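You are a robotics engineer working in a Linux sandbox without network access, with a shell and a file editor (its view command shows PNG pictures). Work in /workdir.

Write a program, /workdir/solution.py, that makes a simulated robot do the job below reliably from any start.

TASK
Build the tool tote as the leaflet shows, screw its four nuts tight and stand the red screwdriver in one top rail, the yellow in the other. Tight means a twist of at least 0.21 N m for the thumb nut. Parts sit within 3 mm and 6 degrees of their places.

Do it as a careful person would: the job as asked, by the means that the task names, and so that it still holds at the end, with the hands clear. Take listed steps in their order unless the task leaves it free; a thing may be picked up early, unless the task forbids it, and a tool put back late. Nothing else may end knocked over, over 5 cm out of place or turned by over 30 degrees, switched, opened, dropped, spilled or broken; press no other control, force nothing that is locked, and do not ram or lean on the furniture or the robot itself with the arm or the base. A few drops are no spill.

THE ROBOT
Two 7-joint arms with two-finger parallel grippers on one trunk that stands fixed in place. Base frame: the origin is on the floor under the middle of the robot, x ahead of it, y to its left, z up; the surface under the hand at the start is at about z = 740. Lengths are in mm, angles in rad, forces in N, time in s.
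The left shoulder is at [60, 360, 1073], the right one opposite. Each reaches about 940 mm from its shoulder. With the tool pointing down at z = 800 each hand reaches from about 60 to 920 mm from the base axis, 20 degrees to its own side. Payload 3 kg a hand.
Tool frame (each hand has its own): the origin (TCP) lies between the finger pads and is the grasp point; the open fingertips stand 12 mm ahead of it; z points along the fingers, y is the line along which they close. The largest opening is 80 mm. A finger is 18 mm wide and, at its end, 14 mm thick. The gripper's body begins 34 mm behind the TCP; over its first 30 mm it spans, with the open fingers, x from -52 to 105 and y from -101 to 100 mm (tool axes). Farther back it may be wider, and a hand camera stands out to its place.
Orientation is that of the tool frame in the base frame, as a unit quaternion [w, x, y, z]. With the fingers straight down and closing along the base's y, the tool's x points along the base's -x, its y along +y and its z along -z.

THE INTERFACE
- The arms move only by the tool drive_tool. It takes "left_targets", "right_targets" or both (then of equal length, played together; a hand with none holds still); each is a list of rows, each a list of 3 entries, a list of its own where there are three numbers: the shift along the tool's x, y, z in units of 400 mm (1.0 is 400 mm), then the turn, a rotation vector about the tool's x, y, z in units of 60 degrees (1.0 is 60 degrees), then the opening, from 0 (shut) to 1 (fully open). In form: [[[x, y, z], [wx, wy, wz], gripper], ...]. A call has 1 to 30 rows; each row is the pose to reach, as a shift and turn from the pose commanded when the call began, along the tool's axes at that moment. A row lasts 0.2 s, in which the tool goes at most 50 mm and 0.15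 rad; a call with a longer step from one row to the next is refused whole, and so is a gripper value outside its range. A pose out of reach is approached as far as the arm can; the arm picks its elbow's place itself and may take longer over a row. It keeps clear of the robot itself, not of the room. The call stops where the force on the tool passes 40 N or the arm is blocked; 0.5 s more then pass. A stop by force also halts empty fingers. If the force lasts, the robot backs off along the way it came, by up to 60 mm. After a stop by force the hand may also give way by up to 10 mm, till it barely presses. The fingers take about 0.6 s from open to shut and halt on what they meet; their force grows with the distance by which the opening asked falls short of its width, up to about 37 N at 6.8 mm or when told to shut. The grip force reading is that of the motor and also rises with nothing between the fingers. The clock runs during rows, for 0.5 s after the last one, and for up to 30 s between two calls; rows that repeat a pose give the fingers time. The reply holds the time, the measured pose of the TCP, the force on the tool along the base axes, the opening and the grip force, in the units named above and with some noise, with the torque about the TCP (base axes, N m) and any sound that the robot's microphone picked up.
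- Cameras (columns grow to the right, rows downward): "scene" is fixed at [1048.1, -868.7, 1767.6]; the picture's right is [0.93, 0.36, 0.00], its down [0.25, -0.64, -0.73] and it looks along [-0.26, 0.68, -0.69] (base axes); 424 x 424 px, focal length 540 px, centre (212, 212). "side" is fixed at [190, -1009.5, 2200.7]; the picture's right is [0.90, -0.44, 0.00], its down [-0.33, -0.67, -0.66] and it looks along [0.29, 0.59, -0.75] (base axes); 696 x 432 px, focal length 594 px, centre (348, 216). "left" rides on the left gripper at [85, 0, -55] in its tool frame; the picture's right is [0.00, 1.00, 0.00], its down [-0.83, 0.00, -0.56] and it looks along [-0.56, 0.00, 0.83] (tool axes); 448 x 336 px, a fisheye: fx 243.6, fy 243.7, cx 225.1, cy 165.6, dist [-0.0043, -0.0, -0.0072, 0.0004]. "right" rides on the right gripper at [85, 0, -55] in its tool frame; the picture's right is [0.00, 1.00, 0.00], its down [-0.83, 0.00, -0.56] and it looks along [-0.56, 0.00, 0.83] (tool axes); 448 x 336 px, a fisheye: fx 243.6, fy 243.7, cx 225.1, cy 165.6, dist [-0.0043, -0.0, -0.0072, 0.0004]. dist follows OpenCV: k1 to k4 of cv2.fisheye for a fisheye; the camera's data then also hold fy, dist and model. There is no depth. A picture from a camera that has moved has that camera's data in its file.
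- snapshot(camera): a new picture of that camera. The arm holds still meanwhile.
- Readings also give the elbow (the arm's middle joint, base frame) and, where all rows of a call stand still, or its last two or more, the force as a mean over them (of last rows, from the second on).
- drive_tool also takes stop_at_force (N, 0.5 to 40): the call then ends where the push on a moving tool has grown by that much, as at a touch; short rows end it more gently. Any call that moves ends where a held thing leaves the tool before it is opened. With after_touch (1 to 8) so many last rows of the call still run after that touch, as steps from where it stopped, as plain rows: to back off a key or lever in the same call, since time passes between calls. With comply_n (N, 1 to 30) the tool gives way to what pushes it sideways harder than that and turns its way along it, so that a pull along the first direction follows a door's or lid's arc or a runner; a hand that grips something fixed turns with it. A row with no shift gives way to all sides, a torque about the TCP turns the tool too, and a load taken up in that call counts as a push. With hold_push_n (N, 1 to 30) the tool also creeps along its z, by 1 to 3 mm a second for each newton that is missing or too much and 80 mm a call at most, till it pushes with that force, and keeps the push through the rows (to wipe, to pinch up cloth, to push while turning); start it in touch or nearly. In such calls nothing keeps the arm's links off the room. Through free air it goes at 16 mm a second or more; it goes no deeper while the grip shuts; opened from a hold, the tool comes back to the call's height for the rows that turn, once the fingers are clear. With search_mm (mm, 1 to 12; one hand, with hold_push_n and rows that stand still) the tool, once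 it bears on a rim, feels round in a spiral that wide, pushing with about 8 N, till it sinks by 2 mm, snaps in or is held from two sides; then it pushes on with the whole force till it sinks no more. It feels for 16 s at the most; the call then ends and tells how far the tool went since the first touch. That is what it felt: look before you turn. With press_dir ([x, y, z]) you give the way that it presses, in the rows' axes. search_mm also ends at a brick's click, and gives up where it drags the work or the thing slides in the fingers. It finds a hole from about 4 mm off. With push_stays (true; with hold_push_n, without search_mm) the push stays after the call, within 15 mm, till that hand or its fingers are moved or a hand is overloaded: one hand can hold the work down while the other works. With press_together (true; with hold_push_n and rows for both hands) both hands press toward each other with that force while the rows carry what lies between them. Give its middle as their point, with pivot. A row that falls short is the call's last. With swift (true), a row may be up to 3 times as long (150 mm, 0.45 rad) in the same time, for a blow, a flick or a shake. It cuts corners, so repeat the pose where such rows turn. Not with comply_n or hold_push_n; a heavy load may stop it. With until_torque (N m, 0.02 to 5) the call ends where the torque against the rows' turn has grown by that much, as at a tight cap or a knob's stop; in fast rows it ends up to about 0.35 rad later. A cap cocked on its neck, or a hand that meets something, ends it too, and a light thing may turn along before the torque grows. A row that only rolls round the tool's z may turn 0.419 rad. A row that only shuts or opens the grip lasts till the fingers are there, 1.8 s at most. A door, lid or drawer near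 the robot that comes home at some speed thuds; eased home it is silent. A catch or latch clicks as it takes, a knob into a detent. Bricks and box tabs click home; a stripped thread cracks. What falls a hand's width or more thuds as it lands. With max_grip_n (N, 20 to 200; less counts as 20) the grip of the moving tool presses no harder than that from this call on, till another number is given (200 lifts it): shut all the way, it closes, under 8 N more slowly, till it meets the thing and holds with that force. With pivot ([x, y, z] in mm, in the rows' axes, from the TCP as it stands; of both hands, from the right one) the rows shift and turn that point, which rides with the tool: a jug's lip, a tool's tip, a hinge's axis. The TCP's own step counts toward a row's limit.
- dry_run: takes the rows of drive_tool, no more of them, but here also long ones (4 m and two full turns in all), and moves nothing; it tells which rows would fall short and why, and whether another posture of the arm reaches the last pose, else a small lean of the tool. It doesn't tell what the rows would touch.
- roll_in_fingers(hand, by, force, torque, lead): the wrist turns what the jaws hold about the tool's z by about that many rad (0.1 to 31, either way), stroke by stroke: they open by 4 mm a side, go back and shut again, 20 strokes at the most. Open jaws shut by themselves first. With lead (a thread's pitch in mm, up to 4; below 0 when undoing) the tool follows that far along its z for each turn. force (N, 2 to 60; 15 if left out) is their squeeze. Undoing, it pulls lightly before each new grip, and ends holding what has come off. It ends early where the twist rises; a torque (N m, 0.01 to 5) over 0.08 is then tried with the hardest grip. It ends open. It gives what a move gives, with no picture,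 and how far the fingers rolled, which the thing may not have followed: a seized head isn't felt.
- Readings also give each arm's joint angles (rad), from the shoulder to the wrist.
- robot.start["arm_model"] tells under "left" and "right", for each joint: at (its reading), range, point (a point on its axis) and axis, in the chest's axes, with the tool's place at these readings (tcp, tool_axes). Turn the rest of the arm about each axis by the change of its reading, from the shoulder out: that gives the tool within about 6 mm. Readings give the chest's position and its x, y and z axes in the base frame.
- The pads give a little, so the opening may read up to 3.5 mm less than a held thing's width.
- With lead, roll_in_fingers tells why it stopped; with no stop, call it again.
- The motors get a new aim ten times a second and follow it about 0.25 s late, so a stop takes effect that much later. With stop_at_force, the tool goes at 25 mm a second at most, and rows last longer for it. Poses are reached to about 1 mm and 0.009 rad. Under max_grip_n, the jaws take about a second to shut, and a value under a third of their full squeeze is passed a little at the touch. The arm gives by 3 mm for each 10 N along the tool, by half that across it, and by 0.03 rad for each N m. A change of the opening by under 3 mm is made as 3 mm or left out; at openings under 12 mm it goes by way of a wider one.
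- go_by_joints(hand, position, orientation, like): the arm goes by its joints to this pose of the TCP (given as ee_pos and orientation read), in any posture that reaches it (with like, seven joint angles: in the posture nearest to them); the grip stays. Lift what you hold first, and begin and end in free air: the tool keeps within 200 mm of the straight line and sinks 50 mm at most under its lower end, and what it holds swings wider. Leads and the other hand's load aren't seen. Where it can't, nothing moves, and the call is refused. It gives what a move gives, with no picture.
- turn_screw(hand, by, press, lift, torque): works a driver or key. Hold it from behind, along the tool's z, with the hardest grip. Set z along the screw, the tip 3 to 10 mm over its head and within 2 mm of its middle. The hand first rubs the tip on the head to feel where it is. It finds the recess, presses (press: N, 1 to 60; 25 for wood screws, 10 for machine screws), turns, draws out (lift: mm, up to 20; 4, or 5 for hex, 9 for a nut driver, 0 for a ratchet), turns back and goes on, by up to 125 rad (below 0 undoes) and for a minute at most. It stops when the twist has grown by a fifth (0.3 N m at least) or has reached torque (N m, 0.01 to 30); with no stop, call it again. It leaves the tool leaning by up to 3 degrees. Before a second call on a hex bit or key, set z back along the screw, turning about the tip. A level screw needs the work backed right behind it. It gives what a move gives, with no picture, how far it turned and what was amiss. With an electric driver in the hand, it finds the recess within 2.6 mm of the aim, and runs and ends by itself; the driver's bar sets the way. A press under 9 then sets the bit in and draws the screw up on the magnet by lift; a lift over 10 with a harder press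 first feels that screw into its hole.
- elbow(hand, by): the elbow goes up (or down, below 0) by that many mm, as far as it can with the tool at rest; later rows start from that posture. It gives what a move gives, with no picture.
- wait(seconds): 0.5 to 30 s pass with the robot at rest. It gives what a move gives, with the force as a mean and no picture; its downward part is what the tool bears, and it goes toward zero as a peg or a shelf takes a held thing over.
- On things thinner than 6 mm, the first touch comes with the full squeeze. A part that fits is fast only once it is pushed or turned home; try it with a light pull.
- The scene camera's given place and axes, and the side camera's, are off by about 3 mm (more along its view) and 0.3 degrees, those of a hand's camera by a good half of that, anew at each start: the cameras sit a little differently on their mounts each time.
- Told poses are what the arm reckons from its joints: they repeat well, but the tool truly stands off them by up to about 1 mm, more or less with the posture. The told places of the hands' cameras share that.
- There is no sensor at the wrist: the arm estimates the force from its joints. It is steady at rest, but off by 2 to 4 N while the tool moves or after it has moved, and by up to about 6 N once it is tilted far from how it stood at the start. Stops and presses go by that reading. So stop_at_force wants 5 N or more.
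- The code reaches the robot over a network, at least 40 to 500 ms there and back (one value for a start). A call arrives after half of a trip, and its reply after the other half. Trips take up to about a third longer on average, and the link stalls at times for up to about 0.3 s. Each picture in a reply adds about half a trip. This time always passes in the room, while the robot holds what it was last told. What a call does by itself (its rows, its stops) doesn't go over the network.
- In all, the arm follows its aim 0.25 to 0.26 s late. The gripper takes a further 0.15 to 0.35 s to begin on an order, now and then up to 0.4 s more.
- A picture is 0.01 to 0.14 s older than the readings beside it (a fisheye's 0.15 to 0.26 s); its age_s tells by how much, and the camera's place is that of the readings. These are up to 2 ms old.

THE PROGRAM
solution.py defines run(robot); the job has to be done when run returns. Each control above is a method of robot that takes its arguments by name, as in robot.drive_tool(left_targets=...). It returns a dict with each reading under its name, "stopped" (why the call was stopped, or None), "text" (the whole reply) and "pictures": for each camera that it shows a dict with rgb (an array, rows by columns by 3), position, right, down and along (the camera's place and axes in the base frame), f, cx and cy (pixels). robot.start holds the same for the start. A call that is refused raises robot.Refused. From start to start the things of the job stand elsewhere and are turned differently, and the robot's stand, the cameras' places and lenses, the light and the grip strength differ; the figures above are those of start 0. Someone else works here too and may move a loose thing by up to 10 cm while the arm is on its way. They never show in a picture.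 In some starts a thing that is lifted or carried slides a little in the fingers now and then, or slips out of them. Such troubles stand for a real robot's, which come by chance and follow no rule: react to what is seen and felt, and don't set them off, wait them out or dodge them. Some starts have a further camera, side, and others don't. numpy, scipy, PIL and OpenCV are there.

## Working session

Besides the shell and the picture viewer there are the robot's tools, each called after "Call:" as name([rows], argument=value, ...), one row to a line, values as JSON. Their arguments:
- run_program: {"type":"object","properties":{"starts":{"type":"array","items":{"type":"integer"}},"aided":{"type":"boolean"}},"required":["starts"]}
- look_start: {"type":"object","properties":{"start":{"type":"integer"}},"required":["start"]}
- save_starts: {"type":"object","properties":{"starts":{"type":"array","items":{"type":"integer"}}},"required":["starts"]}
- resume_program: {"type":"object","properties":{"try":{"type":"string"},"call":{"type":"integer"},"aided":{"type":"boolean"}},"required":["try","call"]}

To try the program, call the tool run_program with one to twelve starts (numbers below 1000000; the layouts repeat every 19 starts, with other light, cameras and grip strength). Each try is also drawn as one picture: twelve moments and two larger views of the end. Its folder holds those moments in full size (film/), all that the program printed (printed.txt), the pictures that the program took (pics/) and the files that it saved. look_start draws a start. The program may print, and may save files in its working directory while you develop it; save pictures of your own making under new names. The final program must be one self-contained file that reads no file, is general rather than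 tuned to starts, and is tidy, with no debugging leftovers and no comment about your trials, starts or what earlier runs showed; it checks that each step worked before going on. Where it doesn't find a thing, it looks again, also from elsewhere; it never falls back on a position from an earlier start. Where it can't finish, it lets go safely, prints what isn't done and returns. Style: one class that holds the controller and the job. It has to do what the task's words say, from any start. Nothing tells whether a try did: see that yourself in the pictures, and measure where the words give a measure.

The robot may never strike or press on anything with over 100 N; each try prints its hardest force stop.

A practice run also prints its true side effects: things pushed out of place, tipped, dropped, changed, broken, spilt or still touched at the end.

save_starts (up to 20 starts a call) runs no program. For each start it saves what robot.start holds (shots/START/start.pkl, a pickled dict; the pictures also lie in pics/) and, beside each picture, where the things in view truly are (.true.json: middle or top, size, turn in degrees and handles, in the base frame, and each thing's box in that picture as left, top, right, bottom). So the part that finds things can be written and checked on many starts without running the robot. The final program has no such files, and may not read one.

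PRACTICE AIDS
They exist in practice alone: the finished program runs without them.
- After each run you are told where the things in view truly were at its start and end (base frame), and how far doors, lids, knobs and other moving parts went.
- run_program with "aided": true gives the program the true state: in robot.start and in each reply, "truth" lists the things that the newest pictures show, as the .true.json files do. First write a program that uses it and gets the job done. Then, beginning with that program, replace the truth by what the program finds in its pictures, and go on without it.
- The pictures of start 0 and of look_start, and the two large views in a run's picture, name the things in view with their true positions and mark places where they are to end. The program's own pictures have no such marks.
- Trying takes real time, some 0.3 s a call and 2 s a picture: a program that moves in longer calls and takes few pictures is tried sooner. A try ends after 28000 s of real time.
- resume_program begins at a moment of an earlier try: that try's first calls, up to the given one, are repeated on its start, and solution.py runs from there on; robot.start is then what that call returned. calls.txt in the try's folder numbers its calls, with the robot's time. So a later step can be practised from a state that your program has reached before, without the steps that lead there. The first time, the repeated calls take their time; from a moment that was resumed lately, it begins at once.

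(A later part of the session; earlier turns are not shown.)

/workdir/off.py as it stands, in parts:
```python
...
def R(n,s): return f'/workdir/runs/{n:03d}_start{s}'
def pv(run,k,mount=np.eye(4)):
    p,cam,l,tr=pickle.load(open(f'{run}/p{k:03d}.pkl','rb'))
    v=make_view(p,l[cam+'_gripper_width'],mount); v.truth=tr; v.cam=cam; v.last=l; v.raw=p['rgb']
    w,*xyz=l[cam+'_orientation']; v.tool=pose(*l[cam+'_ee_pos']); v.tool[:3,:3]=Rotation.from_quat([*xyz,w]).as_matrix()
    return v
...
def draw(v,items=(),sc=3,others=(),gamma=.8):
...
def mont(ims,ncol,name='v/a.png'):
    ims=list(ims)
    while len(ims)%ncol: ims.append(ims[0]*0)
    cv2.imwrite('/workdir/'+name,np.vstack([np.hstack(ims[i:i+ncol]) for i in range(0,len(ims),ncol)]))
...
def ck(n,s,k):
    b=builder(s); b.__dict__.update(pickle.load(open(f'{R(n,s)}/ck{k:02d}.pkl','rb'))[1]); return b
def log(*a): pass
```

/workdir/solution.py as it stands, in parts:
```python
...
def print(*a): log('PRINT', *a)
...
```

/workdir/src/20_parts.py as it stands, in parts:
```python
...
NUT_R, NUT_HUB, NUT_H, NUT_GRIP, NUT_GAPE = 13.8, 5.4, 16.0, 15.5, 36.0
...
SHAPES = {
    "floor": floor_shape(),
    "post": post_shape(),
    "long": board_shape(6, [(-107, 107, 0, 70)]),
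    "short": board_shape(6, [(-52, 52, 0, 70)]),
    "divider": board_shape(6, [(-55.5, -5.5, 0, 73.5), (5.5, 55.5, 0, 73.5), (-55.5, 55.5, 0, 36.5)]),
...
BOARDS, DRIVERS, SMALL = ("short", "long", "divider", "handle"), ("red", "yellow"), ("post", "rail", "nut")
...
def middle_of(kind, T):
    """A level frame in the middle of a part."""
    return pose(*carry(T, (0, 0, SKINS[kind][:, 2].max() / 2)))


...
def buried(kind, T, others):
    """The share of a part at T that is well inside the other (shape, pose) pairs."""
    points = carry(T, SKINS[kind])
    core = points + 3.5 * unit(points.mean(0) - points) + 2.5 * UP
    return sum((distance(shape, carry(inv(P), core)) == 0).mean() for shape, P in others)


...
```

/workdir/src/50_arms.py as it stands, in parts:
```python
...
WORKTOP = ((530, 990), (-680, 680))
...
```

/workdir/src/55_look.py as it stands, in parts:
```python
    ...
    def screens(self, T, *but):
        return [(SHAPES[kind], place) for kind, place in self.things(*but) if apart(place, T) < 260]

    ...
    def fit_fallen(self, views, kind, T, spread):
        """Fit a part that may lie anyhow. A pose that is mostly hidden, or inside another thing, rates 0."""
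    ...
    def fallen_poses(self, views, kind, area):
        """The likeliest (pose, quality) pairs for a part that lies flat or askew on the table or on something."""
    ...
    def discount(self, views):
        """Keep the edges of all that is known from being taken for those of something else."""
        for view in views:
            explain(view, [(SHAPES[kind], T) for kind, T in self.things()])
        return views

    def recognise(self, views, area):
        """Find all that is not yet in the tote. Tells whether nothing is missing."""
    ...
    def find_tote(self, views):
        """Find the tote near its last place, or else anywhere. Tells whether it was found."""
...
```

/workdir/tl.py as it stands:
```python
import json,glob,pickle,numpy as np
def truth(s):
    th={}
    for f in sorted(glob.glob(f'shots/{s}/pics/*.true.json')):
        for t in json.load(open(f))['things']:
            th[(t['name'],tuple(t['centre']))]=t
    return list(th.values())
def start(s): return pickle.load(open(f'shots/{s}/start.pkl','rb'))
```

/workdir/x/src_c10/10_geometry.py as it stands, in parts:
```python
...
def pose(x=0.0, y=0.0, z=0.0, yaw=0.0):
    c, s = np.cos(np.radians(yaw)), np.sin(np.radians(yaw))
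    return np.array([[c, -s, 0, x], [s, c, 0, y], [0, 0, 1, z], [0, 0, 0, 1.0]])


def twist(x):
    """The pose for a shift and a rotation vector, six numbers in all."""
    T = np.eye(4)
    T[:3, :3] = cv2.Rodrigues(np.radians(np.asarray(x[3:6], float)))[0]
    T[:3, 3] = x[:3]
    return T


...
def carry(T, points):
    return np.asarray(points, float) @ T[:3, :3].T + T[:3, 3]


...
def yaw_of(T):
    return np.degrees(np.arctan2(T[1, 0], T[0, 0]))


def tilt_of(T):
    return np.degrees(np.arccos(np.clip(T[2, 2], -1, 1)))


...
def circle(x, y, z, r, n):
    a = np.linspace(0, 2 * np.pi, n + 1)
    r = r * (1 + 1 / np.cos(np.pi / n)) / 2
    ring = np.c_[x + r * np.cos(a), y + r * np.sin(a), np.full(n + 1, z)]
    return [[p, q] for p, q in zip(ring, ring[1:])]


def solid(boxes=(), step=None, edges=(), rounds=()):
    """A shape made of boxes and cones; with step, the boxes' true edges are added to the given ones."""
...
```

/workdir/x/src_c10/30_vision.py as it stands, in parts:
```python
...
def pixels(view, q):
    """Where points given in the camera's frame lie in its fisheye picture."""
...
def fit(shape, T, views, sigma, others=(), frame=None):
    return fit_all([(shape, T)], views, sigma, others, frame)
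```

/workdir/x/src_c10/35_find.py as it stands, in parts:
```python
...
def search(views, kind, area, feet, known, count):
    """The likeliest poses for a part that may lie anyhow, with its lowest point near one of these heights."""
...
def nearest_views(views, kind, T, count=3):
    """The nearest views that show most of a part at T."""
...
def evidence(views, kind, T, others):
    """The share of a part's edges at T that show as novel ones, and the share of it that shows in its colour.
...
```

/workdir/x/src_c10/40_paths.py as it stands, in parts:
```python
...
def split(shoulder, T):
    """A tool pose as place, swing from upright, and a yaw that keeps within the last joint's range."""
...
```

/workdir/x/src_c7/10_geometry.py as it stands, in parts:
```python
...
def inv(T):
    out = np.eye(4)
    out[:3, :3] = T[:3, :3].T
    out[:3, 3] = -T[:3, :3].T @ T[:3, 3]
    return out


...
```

View /workdir/runs/025_start111/film.png

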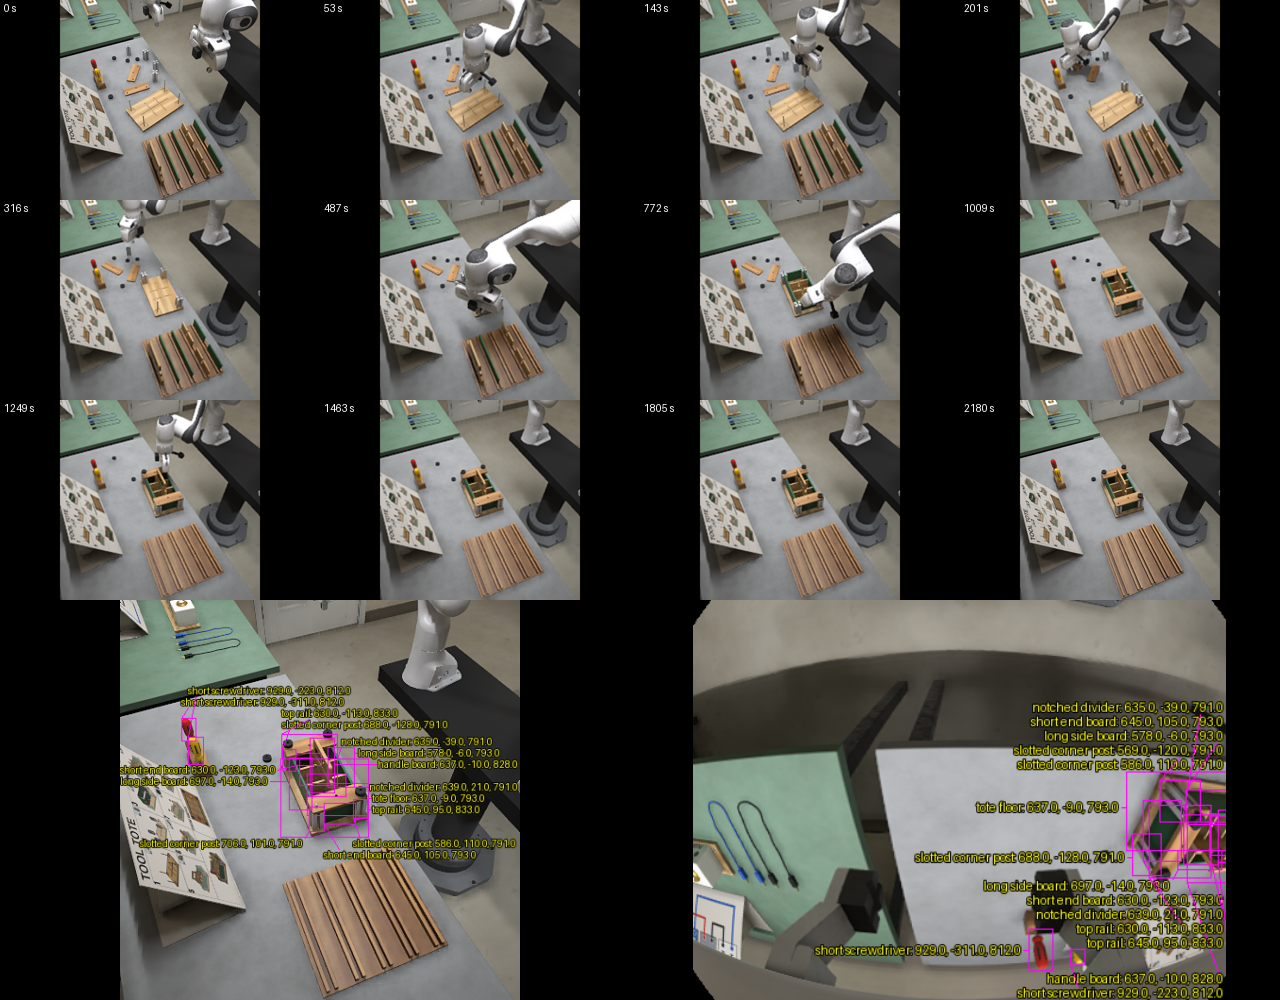

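```bash
cd /workdir && cat off.py; sed -n '1411,1420p;860,868p' runs/025_start111/log.txt | cut -c1-150
```

```text
import glob,pickle,json,sys,time
exec(''.join(open(f).read() for f in sorted(glob.glob('/workdir/src/*.py'))))
from tl import truth,start
def svrun(s): return f'runs/{"004" if s<10 else "005"}_start{s}'
CAM_IN_TOOL=np.eye(4); CAM_IN_TOOL[:3,:3]=np.array([[0,1,0],[-.8275,0,-.5614],[-.5614,0,.8275]]).T; CAM_IN_TOOL[:3,3]=(85,0,-55)
def oldview(run,n,mount=np.eye(4)):
    p,l=pickle.load(open(f'{run}/{n}.pkl','rb'))
    v=make_view(p,79.9,mount); v.tool=v.told@inv(CAM_IN_TOOL); return v
def R(n,s): return f'/workdir/runs/{n:03d}_start{s}'
def pv(run,k,mount=np.eye(4)):
    p,cam,l,tr=pickle.load(open(f'{run}/p{k:03d}.pkl','rb'))
    v=make_view(p,l[cam+'_gripper_width'],mount); v.truth=tr; v.cam=cam; v.last=l; v.raw=p['rgb']
    w,*xyz=l[cam+'_orientation']; v.tool=pose(*l[cam+'_ee_pos']); v.tool[:3,:3]=Rotation.from_quat([*xyz,w]).as_matrix()
    return v
def tpose(t,dyaw=0): return pose(t['centre'][0],t['centre'][1],t['foot_top_z'][0],t['yaw']+dyaw)
def draw(v,items=(),sc=3,others=(),gamma=.8):
    im=cv2.resize((255*(getattr(v,'raw',v.rgb)[:,:,::-1].clip(0,255)/255)**gamma).astype(np.uint8),None,fx=sc,fy=sc,interpolation=cv2.INTER_CUBIC)
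    for i,(shape,T) in enumerate(items):
        A=inv(v.pose)@T
        e=seen_edges(v,shape,A,screens_for(v,list(others)+[it for j,it in enumerate(items) if j!=i]))
        for a,b in pixels(v,carry(A,e)):
            a,b=a+.3*(b-a),a+.7*(b-a)
            cv2.line(im,tuple(np.rint(((a+.5)*sc-.5)*16).astype(int)),tuple(np.rint(((b+.5)*sc-.5)*16).astype(int)),(255,0,255),1,cv2.LINE_AA,4)
    return im
def mont(ims,ncol,name='v/a.png'):
    ims=list(ims)
    while len(ims)%ncol: ims.append(ims[0]*0)
    cv2.imwrite('/workdir/'+name,np.vstack([np.hstack(ims[i:i+ncol]) for i in range(0,len(ims),ncol)]))
np.set_printoptions(precision=2,suppress=True,linewidth=170)
class Fake:
    def __init__(s,st): s.start=st
def builder(s=0): return ToteBuilder(Fake(start(s%19)))
if __name__=='__main__':
    n,s,sc,nc=int(sys.argv[1]),int(sys.argv[2]),float(sys.argv[3]),int(sys.argv[4])
    mont([draw(pv(R(n,s),int(k)),sc=sc) for k in sys.argv[5:]],nc)

COL={'floor':(90,160,210),'post':(60,60,60),'short':(0,150,0),'long':(0,150,0),'divider':(0,110,190),'handle':(200,0,0),'rail':(0,120,255),'nut':(0,0,0),'red':(0,0,255),'yellow':(0,200,230),'rack':(200,200,200),'block':(170,170,170)}
def plot(items,title='',sc=.42,extra=()):
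    im=np.full((int(560*sc),int(1240*sc),3),255,np.uint8)
    P=lambda p: np.c_[(660-p[:,1])*sc,(1030-p[:,0])*sc].round().astype(np.int32)
    for y in (360,-360): cv2.circle(im,tuple(P(np.array([[60,y]]))[0].tolist()),int(800*sc),(225,225,225),1)
    cv2.line(im,*[tuple(q) for q in P(np.array([[515,700],[515,-700]])).tolist()],(180,180,180))
    for k,T in sorted(items,key=lambda i:i[0] not in('rack','block','floor')):
        cv2.fillConvexPoly(im,cv2.convexHull(P(carry(T,SKINS[k]))),COL[k])
    for k,T in extra: cv2.polylines(im,[cv2.convexHull(P(carry(T,SKINS[k])))],True,(255,0,255))
    cv2.putText(im,title,(4,14),0,.5,(0,0,0)); im[-1]=0; im[:,-1]=0
    return im
def load(s):
    b=builder(s); b.floor,b.loose,b.stands=pickle.load(open(f'/workdir/x/w{s}.pkl','rb')); return b
def fk(st,hand,q):
    m=st['arm_model'][hand]; chest=np.eye(4); chest[:3,:3]=np.array(st['chest axes']).T; chest[:3,3]=st['chest position']
    T=chest.copy(); out=[]
    for p,a,at,qq in zip(m['point'],m['axis'],m['at'],q):
        p=np.array(p,float); a=np.array(a,float); out.append((carry(T,p),T[:3,:3]@a))
        T=T@pose(*p)@twist([0,0,0,*np.degrees(a*(qq-at))])@pose(*-p)
    return out,carry(T,m['tcp'])
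def ck(n,s,k):
    b=builder(s); b.__dict__.update(pickle.load(open(f'{R(n,s)}/ck{k:02d}.pkl','rb'))[1]); return b
def log(*a): pass
find red [0.14, 0.04]
find yellow [0.12, 0.06]
  #568 t=975.3 drive r [16] p=[743.0, -204.8, 860.0] F=[0.1, -1.8, 2.1] T=[0.06, -0.04, -0.07] w=79.6 g=0.0 
  #569 pic 179 right
  #570 t=980.0 drive r [20] p=[738.9, -190.1, 879.3] F=[3.0, -2.3, 1.9] T=[0.23, 0.2, 0.06] w=79.6 g=0.0 
  #571 t=981.3 elbow r [300] p=[739.2, -189.9, 879.8] F=[1.9, -2.0, 1.9] T=[0.19, 0.13, -0.05] w=79.6 g=0.1  right hand out of reach, approached as fa
elbow 86.14312256818852 42.09863820618224
  #572 pic 180 right
close nut [(array([ 736., -198.,  748.]), 0, 0.56), (array([ 736., -198.,  748.]), 0, 0.55), (array([ 737., -198.,  748.]), 180, 0.55), (array([ 737.,
== ck28 call 936 t=1695.9 built 16 cpu 155
swing 150.64168582111358 75.0
  #937 t=1701.0 drive r [20] p=[710.1, -144.2, 935.6] F=[-0.1, 0.0, 2.5] T=[-0.11, -0.02, 0.11] w=43.7 g=0.0 
  #938 t=1703.2 drive r [8] p=[736.5, -197.7, 866.1] F=[-1.1, -3.0, 1.0] T=[0.12, -0.16, -0.02] w=43.7 g=0.0 
  #939 pic 269 right
sight nut [ 2.42  0.04 -0.09  0.    0.    0.  ] 0.54 [0.2  0.12 0.29 0.1  0.1  0.  ]
  #940 t=1704.9 drive r [5] p=[737.0, -199.4, 800.1] F=[-1.6, -1.7, 2.8] T=[-0.01, -0.11, 0.04] w=43.7 g=0.2 
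  #941 pic 270 right
sight nut [ 0.7  -0.49 -0.1  -0.   -0.    0.  ] 0.3 [0.22 0.16 0.29 0.1  0.1  0.  ]
PRINT Taking stock again: a thumb nut is not where it was.
```

```bash
cd /workdir && cat > t.py <<'EOF'
from off import *
b=ck(25,111,28); run=R(25,111)
nut=[p for p in b.loose if p.kind=='nut'][0]
ims=[]
for k in (179,180,269,270):
    v=pv(run,k,b.mount['right'])
    uv=pixels(v,carry(inv(v.pose),nut.pose[:3,3]+(0,0,8)))
    d=np.linalg.norm(v.pose[:3,3]-nut.pose[:3,3]); h=int(243*30/d)
    u,w=uv.astype(int)
    c=v.raw[max(w-h,0):w+h,max(u-h,0):u+h]
    ims.append(cv2.resize((255*(c[:,:,::-1]/255.)**.55).astype(np.uint8),(300,300),interpolation=cv2.INTER_CUBIC))
b2=ck(25,111,27); n2=[p for p in b2.loose if p.kind=='nut' and p.pose[1,3]<-300][0]
import re
L=open(run+'/log.txt').read().split('\n')
ks=[int(re.search(r'pic (\d+)',l).group(1)) for l in L[1268:1284] if 'pic' in l]
print(ks)
for k in ks[:4]:
    v=pv(run,k,b.mount['right'])
    uv=pixels(v,carry(inv(v.pose),n2.pose[:3,3]+(0,0,8)))
    d=np.linalg.norm(v.pose[:3,3]-n2.pose[:3,3]); h=int(243*30/d)
    u,w=uv.astype(int)
    c=v.raw[max(w-h,0):w+h,max(u-h,0):u+h]
    ims.append(cv2.resize((255*(c[:,:,::-1]/255.)**.55).astype(np.uint8),(300,300),interpolation=cv2.INTER_CUBIC))
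mont(ims,4)
EOF
python t.py
```

```text
[257, 258, 259, 260]
```

View /workdir/v/a.png

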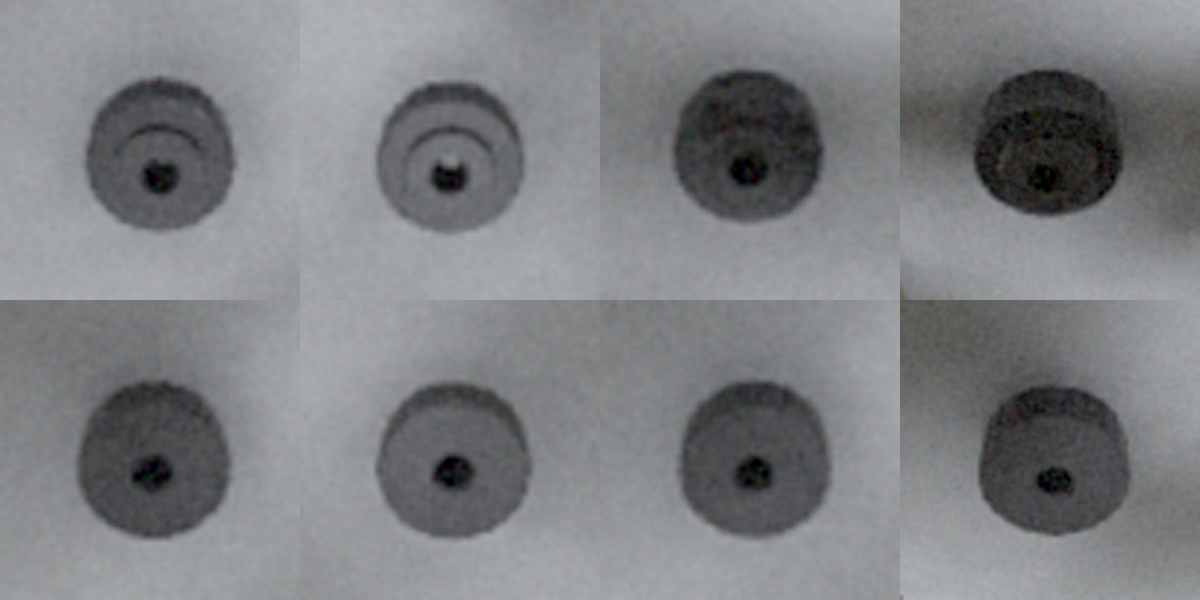

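```bash
cd /workdir && cat > t2.py <<'EOF'
from off import *
b=ck(25,111,28); run=R(25,111)
nut=[p for p in b.loose if p.kind=='nut'][0]
b2=ck(25,111,27); n2=[p for p in b2.loose if p.kind=='nut' and p.pose[1,3]<-300][0]
V=[pv(run,k,b.mount['right']) for k in (179,180,269,270)]
W=[pv(run,k,b.mount['right']) for k in (257,258,259,260)]
def shape(r,h,H=16.0,hole=3.05):
    rims = circle(0, 0, H, NUT_R, 20) + circle(0, 0, h, NUT_R, 20) + circle(0, 0, 0, r, 14)
    rims += circle(0, 0, H, hole, 10) + circle(0, 0, 0, hole, 10)
    return solid(edges=rims, rounds=[(0, 0, 0, h, r, r), (0, 0, h, H, NUT_R, NUT_R)])
F=lambda T,H=16: T@twist([0,0,H,0,180,0])
for r in (7,7.5,8,8.5,9):
  for h in (4,5,5.4,6,7):
    S=shape(r,h)
    q=[fit(S,F(nut.pose),[v],(2,2,.3,0,0,0))[1] for v in V]; qa=fit(S,F(nut.pose),V[:2],(2,2,.3,0,0,0))[1]
    u=[fit(S,nut.pose,[v],(2,2,.3,0,0,0))[1] for v in V]
    w=[fit(S,n2.pose,[v],(2,2,.3,0,0,0))[1] for v in W]; wf=[fit(S,F(n2.pose),[v],(2,2,.3,0,0,0))[1] for v in W]
    print(r,h,np.array(q),round(qa,2),'| up',np.array(u),'| other',np.array(w),np.array(wf))
EOF
python t2.py
```

```text
7 4 [0.68 0.7  0.64 0.47] 0.63 | up [0.64 0.68 0.56 0.45] | other [0.78 0.74 0.82 0.74] [0.5  0.55 0.55 0.44]
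7 5 [0.68 0.71 0.68 0.54] 0.65 | up [0.64 0.7  0.55 0.43] | other [0.78 0.72 0.78 0.9 ] [0.45 0.45 0.44 0.4 ]
7 5.4 [0.66 0.75 0.68 0.54] 0.66 | up [0.63 0.7  0.54 0.35] | other [0.78 0.74 0.78 0.92] [0.43 0.41 0.39 0.37]
7 6 [0.63 0.69 0.64 0.52] 0.61 | up [0.65 0.7  0.7  0.33] | other [0.79 0.73 0.76 0.92] [0.42 0.42 0.41 0.37]
7 7 [0.62 0.64 0.6  0.4 ] 0.49 | up [0.71 0.69 0.73 0.36] | other [0.79 0.73 0.73 0.78] [0.41 0.42 0.43 0.37]
7.5 4 [0.69 0.76 0.62 0.48] 0.67 | up [0.64 0.68 0.56 0.45] | other [0.78 0.74 0.82 0.74] [0.47 0.52 0.58 0.36]
7.5 5 [0.7  0.76 0.66 0.55] 0.7 | up [0.64 0.7  0.55 0.43] | other [0.78 0.72 0.78 0.9 ] [0.43 0.47 0.45 0.36]
7.5 5.4 [0.68 0.73 0.67 0.58] 0.69 | up [0.63 0.7  0.54 0.35] | other [0.78 0.74 0.78 0.92] [0.38 0.41 0.4  0.29]
7.5 6 [0.69 0.7  0.64 0.55] 0.65 | up [0.65 0.7  0.7  0.33] | other [0.79 0.73 0.76 0.92] [0.34 0.4  0.36 0.35]
7.5 7 [0.65 0.65 0.6  0.41] 0.54 | up [0.71 0.69 0.73 0.36] | other [0.79 0.73 0.73 0.78] [0.38 0.39 0.38 0.36]
8 4 [0.71 0.82 0.6  0.48] 0.73 | up [0.64 0.68 0.56 0.45] | other [0.78 0.74 0.82 0.74] [0.48 0.53 0.59 0.39]
8 5 [0.73 0.82 0.66 0.57] 0.74 | up [0.64 0.7  0.55 0.43] | other [0.78 0.72 0.78 0.9 ] [0.42 0.48 0.49 0.33]
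8 5.4 [0.7  0.77 0.68 0.57] 0.73 | up [0.63 0.7  0.54 0.35] | other [0.78 0.74 0.78 0.92] [0.37 0.42 0.4  0.35]
8 6 [0.65 0.75 0.63 0.57] 0.66 | up [0.65 0.7  0.7  0.33] | other [0.79 0.73 0.76 0.92] [0.34 0.35 0.36 0.42]
8 7 [0.6  0.67 0.6  0.45] 0.54 | up [0.71 0.69 0.73 0.36] | other [0.79 0.73 0.73 0.78] [0.38 0.4  0.36 0.31]
8.5 4 [0.76 0.78 0.64 0.53] 0.71 | up [0.64 0.68 0.56 0.45] | other [0.78 0.74 0.82 0.74] [0.5  0.53 0.61 0.36]
8.5 5 [0.75 0.78 0.69 0.58] 0.73 | up [0.64 0.7  0.55 0.43] | other [0.78 0.72 0.78 0.9 ] [0.46 0.49 0.51 0.36]
8.5 5.4 [0.73 0.78 0.68 0.61] 0.72 | up [0.63 0.7  0.54 0.35] | other [0.78 0.74 0.78 0.92] [0.42 0.42 0.4  0.37]
8.5 6 [0.68 0.73 0.63 0.62] 0.68 | up [0.65 0.7  0.7  0.33] | other [0.79 0.73 0.76 0.92] [0.37 0.36 0.41 0.37]
8.5 7 [0.64 0.65 0.6  0.47] 0.56 | up [0.71 0.69 0.73 0.36] | other [0.79 0.73 0.73 0.78] [0.39 0.39 0.37 0.39]
9 4 [0.75 0.8  0.68 0.54] 0.68 | up [0.64 0.68 0.56 0.45] | other [0.78 0.74 0.82 0.74] [0.48 0.54 0.59 0.43]
9 5 [0.73 0.76 0.67 0.59] 0.72 | up [0.64 0.7  0.55 0.43] | other [0.78 0.72 0.78 0.9 ] [0.47 0.47 0.49 0.38]
9 5.4 [0.73 0.76 0.69 0.62] 0.71 | up [0.63 0.7  0.54 0.35] | other [0.78 0.74 0.78 0.92] [0.4  0.43 0.46 0.35]
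9 6 [0.7  0.76 0.64 0.59] 0.66 | up [0.65 0.7  0.7  0.33] | other [0.79 0.73 0.76 0.92] [0.37 0.38 0.39 0.39]
9 7 [0.64 0.72 0.61 0.5 ] 0.54 | up [0.71 0.69 0.73 0.36] | other [0.79 0.73 0.73 0.78] [0.38 0.4  0.36 0.35]
```

```bash
cd /workdir && cat iv.py ed.py rs.py; sed -n '555,610p' runs/025_start102/log.txt | grep -o "pic [0-9]* \w*" | tr '\n' ' '; cat > t.py <<'EOF'
from off import *
b=ck(25,102,13); run=R(25,102)
for p in b.loose:
    if p.kind in BOARDS: print(p.kind, middle_of(p.kind,p.pose)[:3,3], round(yaw_of(p.pose),1), round(tilt_of(p.pose),1))
print([(p.kind,p.pose[:3,3],yaw_of(p.pose)) for p in b.stands], len(b.missed))
EOF
python t.py
```

```text
# iv.py RUN S.. : replay the initial survey offline and compare with the run's first checkpoint
import os; os.environ['OMP_NUM_THREADS']=os.environ['OPENBLAS_NUM_THREADS']='1'
import off
from mkset import *
cv2.setNumThreads(1)
run=int(sys.argv[1])
for s in map(int,sys.argv[2:]):
    c=ck(run,s,0); b=builder(s); b.mount=c.mount; vs=[]; t=time.time(); L=[]
    off.log=lambda *a:L.append(a)
    for k in range(16):
        v=pv(R(run,s),k); h=v.cam; v=pv(R(run,s),k,c.mount[h]); v.by=h; vs.append(v)
    b.find_fallen=lambda *a:print('FALLEN',a[1])
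    b.find_tote(vs); ok=b.recognise(vs,WORKTOP)
    d=[(p.kind,round(min(apart(p.pose,q.pose) for q in c.loose+c.stands if q.kind==p.kind),1)) for p in b.loose+b.stands]
    print(s,ok,'%.0fs'%(time.time()-t),[x for x in d if x[1]>1.5],'boards',[float(a[2]) for a in L if a[0]=='board'],'rack',[[float(q) for q in a[1]] for a in L if a[0]=='rack fits'],flush=True)
import glob
def P(p): return glob.glob('/workdir/src/'+p+'*')[0]
def sub(p,a,b,n=1):
    p=P(p); s=open(p).read(); assert a in s,(p,a); open(p,'w').write(s.replace(a,b) if n==0 else s.replace(a,b,n))
def cut(p,a,b,new):
    p=P(p); s=open(p).read(); i=s.index(a); j=s.index(b,i+1) if b else len(s); open(p,'w').write(s[:i]+new+s[j:])
# rs.py RUN START CK [tail] : build a resume version; prints the call number
import sys,pickle,base64,subprocess
n,s,k=map(int,sys.argv[1:4]); d=open(f'runs/{n:03d}_start{s}/ck{k:02d}.pkl','rb').read()
t=open('x/full.txt').read().replace('STATE = None','STATE = %r'%base64.b64encode(d))
if len(sys.argv)>4: t+='\n'+open(sys.argv[4]).read()
open('x/tmp.txt','w').write(t); subprocess.run(['./mk.sh','x/tmp.txt']); print('call',pickle.loads(d)[0])
pic 119 left pic 120 left pic 121 left pic 122 left pic 123 left pic 124 left pic 125 left pic 126 left pic 127 right pic 128 right pic 129 right pic 130 right pic 131 right pic 132 right pic 133 right pic 134 right divider [621.58 329.24 782.75] -75.9 0.0
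divider [657.78 189.93 782.75] -75.6 0.0
handle [823.02 306.04 820.  ] -75.8 0.0
long [655.54 261.38 779.47] -75.8 0.0
[('rack', array([700.88, 275.02, 740.  ]), np.float64(-75.6060385263852)), ('block', array([ 777.96, -462.97,  740.  ]), np.float64(84.43048995205174))] 1
```

```bash
cd /workdir && cat > t.py <<'EOF'
import off
from off import *
off.log=lambda *a:print(*a)
b=ck(25,102,13); run=R(25,102)
old=[p for p in b.loose if p.kind=='long'][0]
vs=[]
for k in range(119,135):
    v=pv(run,k); h=v.cam; v=pv(run,k,b.mount[h]); v.by=h; vs.append(v)
b.find_fallen=lambda *a:None
b.find_tote(vs); b.recognise(vs,WORKTOP)
b.discount(vs)
for sp in (1,2,3.5):
    T,q=b.fit_fallen(vs,'long',old.pose,sp); print(sp,middle_of('long',T)[:3,3],tilt_of(T),q, buried('long',T,b.screens(T)), evidence(nearest_views(vs,'long',T,4),'long',T,b.screens(T)))
near=nearest_views(vs,'long',old.pose,4)
mont([draw(v,[(SHAPES['long'],old.pose)],sc=1.4,others=b.screens(T)) for v in near],2)
t=time.time()
for T,q in b.fallen_poses(vs,'long',WORKTOP)[:4]: print(middle_of('long',T)[:3,3],tilt_of(T),q)
print(time.time()-t)
EOF
python t.py
```

```text
tote again [-0.31 -1.91  0.   -0.    0.    0.07] 0.57
find handle [0.11, 0.49, 0.12, 0.13, 0.17, 0.1, 0.15]
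rack fits [0.59, 0.59, 0.3]
seated long [ 0.01  1.38 -5.08 -3.68 -0.61 -0.47] 0.23
board long 0.0
board long 0.0
board divider 0.67
board divider 0.81
board handle 0.69
find rail [0.86, 0.7]
find nut [0.9, 0.67, 0.89, 0.83]
find red [0.21, 0.08]
find yellow [0.11]
1 [655.14 261.33 778.86] 6.722614096772633 0.6166974730520852 0.04971590909090909 (np.float64(0.48672566371681414), np.float64(0.6153846153846154))
2 [656.19 261.51 778.97] 8.469048080692987 0.6591018318609378 0.0 (np.float64(0.49344978165938863), np.float64(0.6298850574712643))
3.5 [656.35 261.58 779.  ] 8.75602310818812 0.6799716144413143 0.0 (np.float64(0.5064935064935064), np.float64(0.6338672768878718))
[ 639.29 -704.53  774.68] 3.5657379906210145 0.1731018283053692
[ 639.28 -704.5   774.71] 3.5536829665198106 0.17145406120683132
[ 808.36 -687.26  774.7 ] 23.48279803592964 0.11382443966876812
[ 768.9  -687.42  774.48] 23.40542005325689 0.106304688642254
36.98674392700195
```

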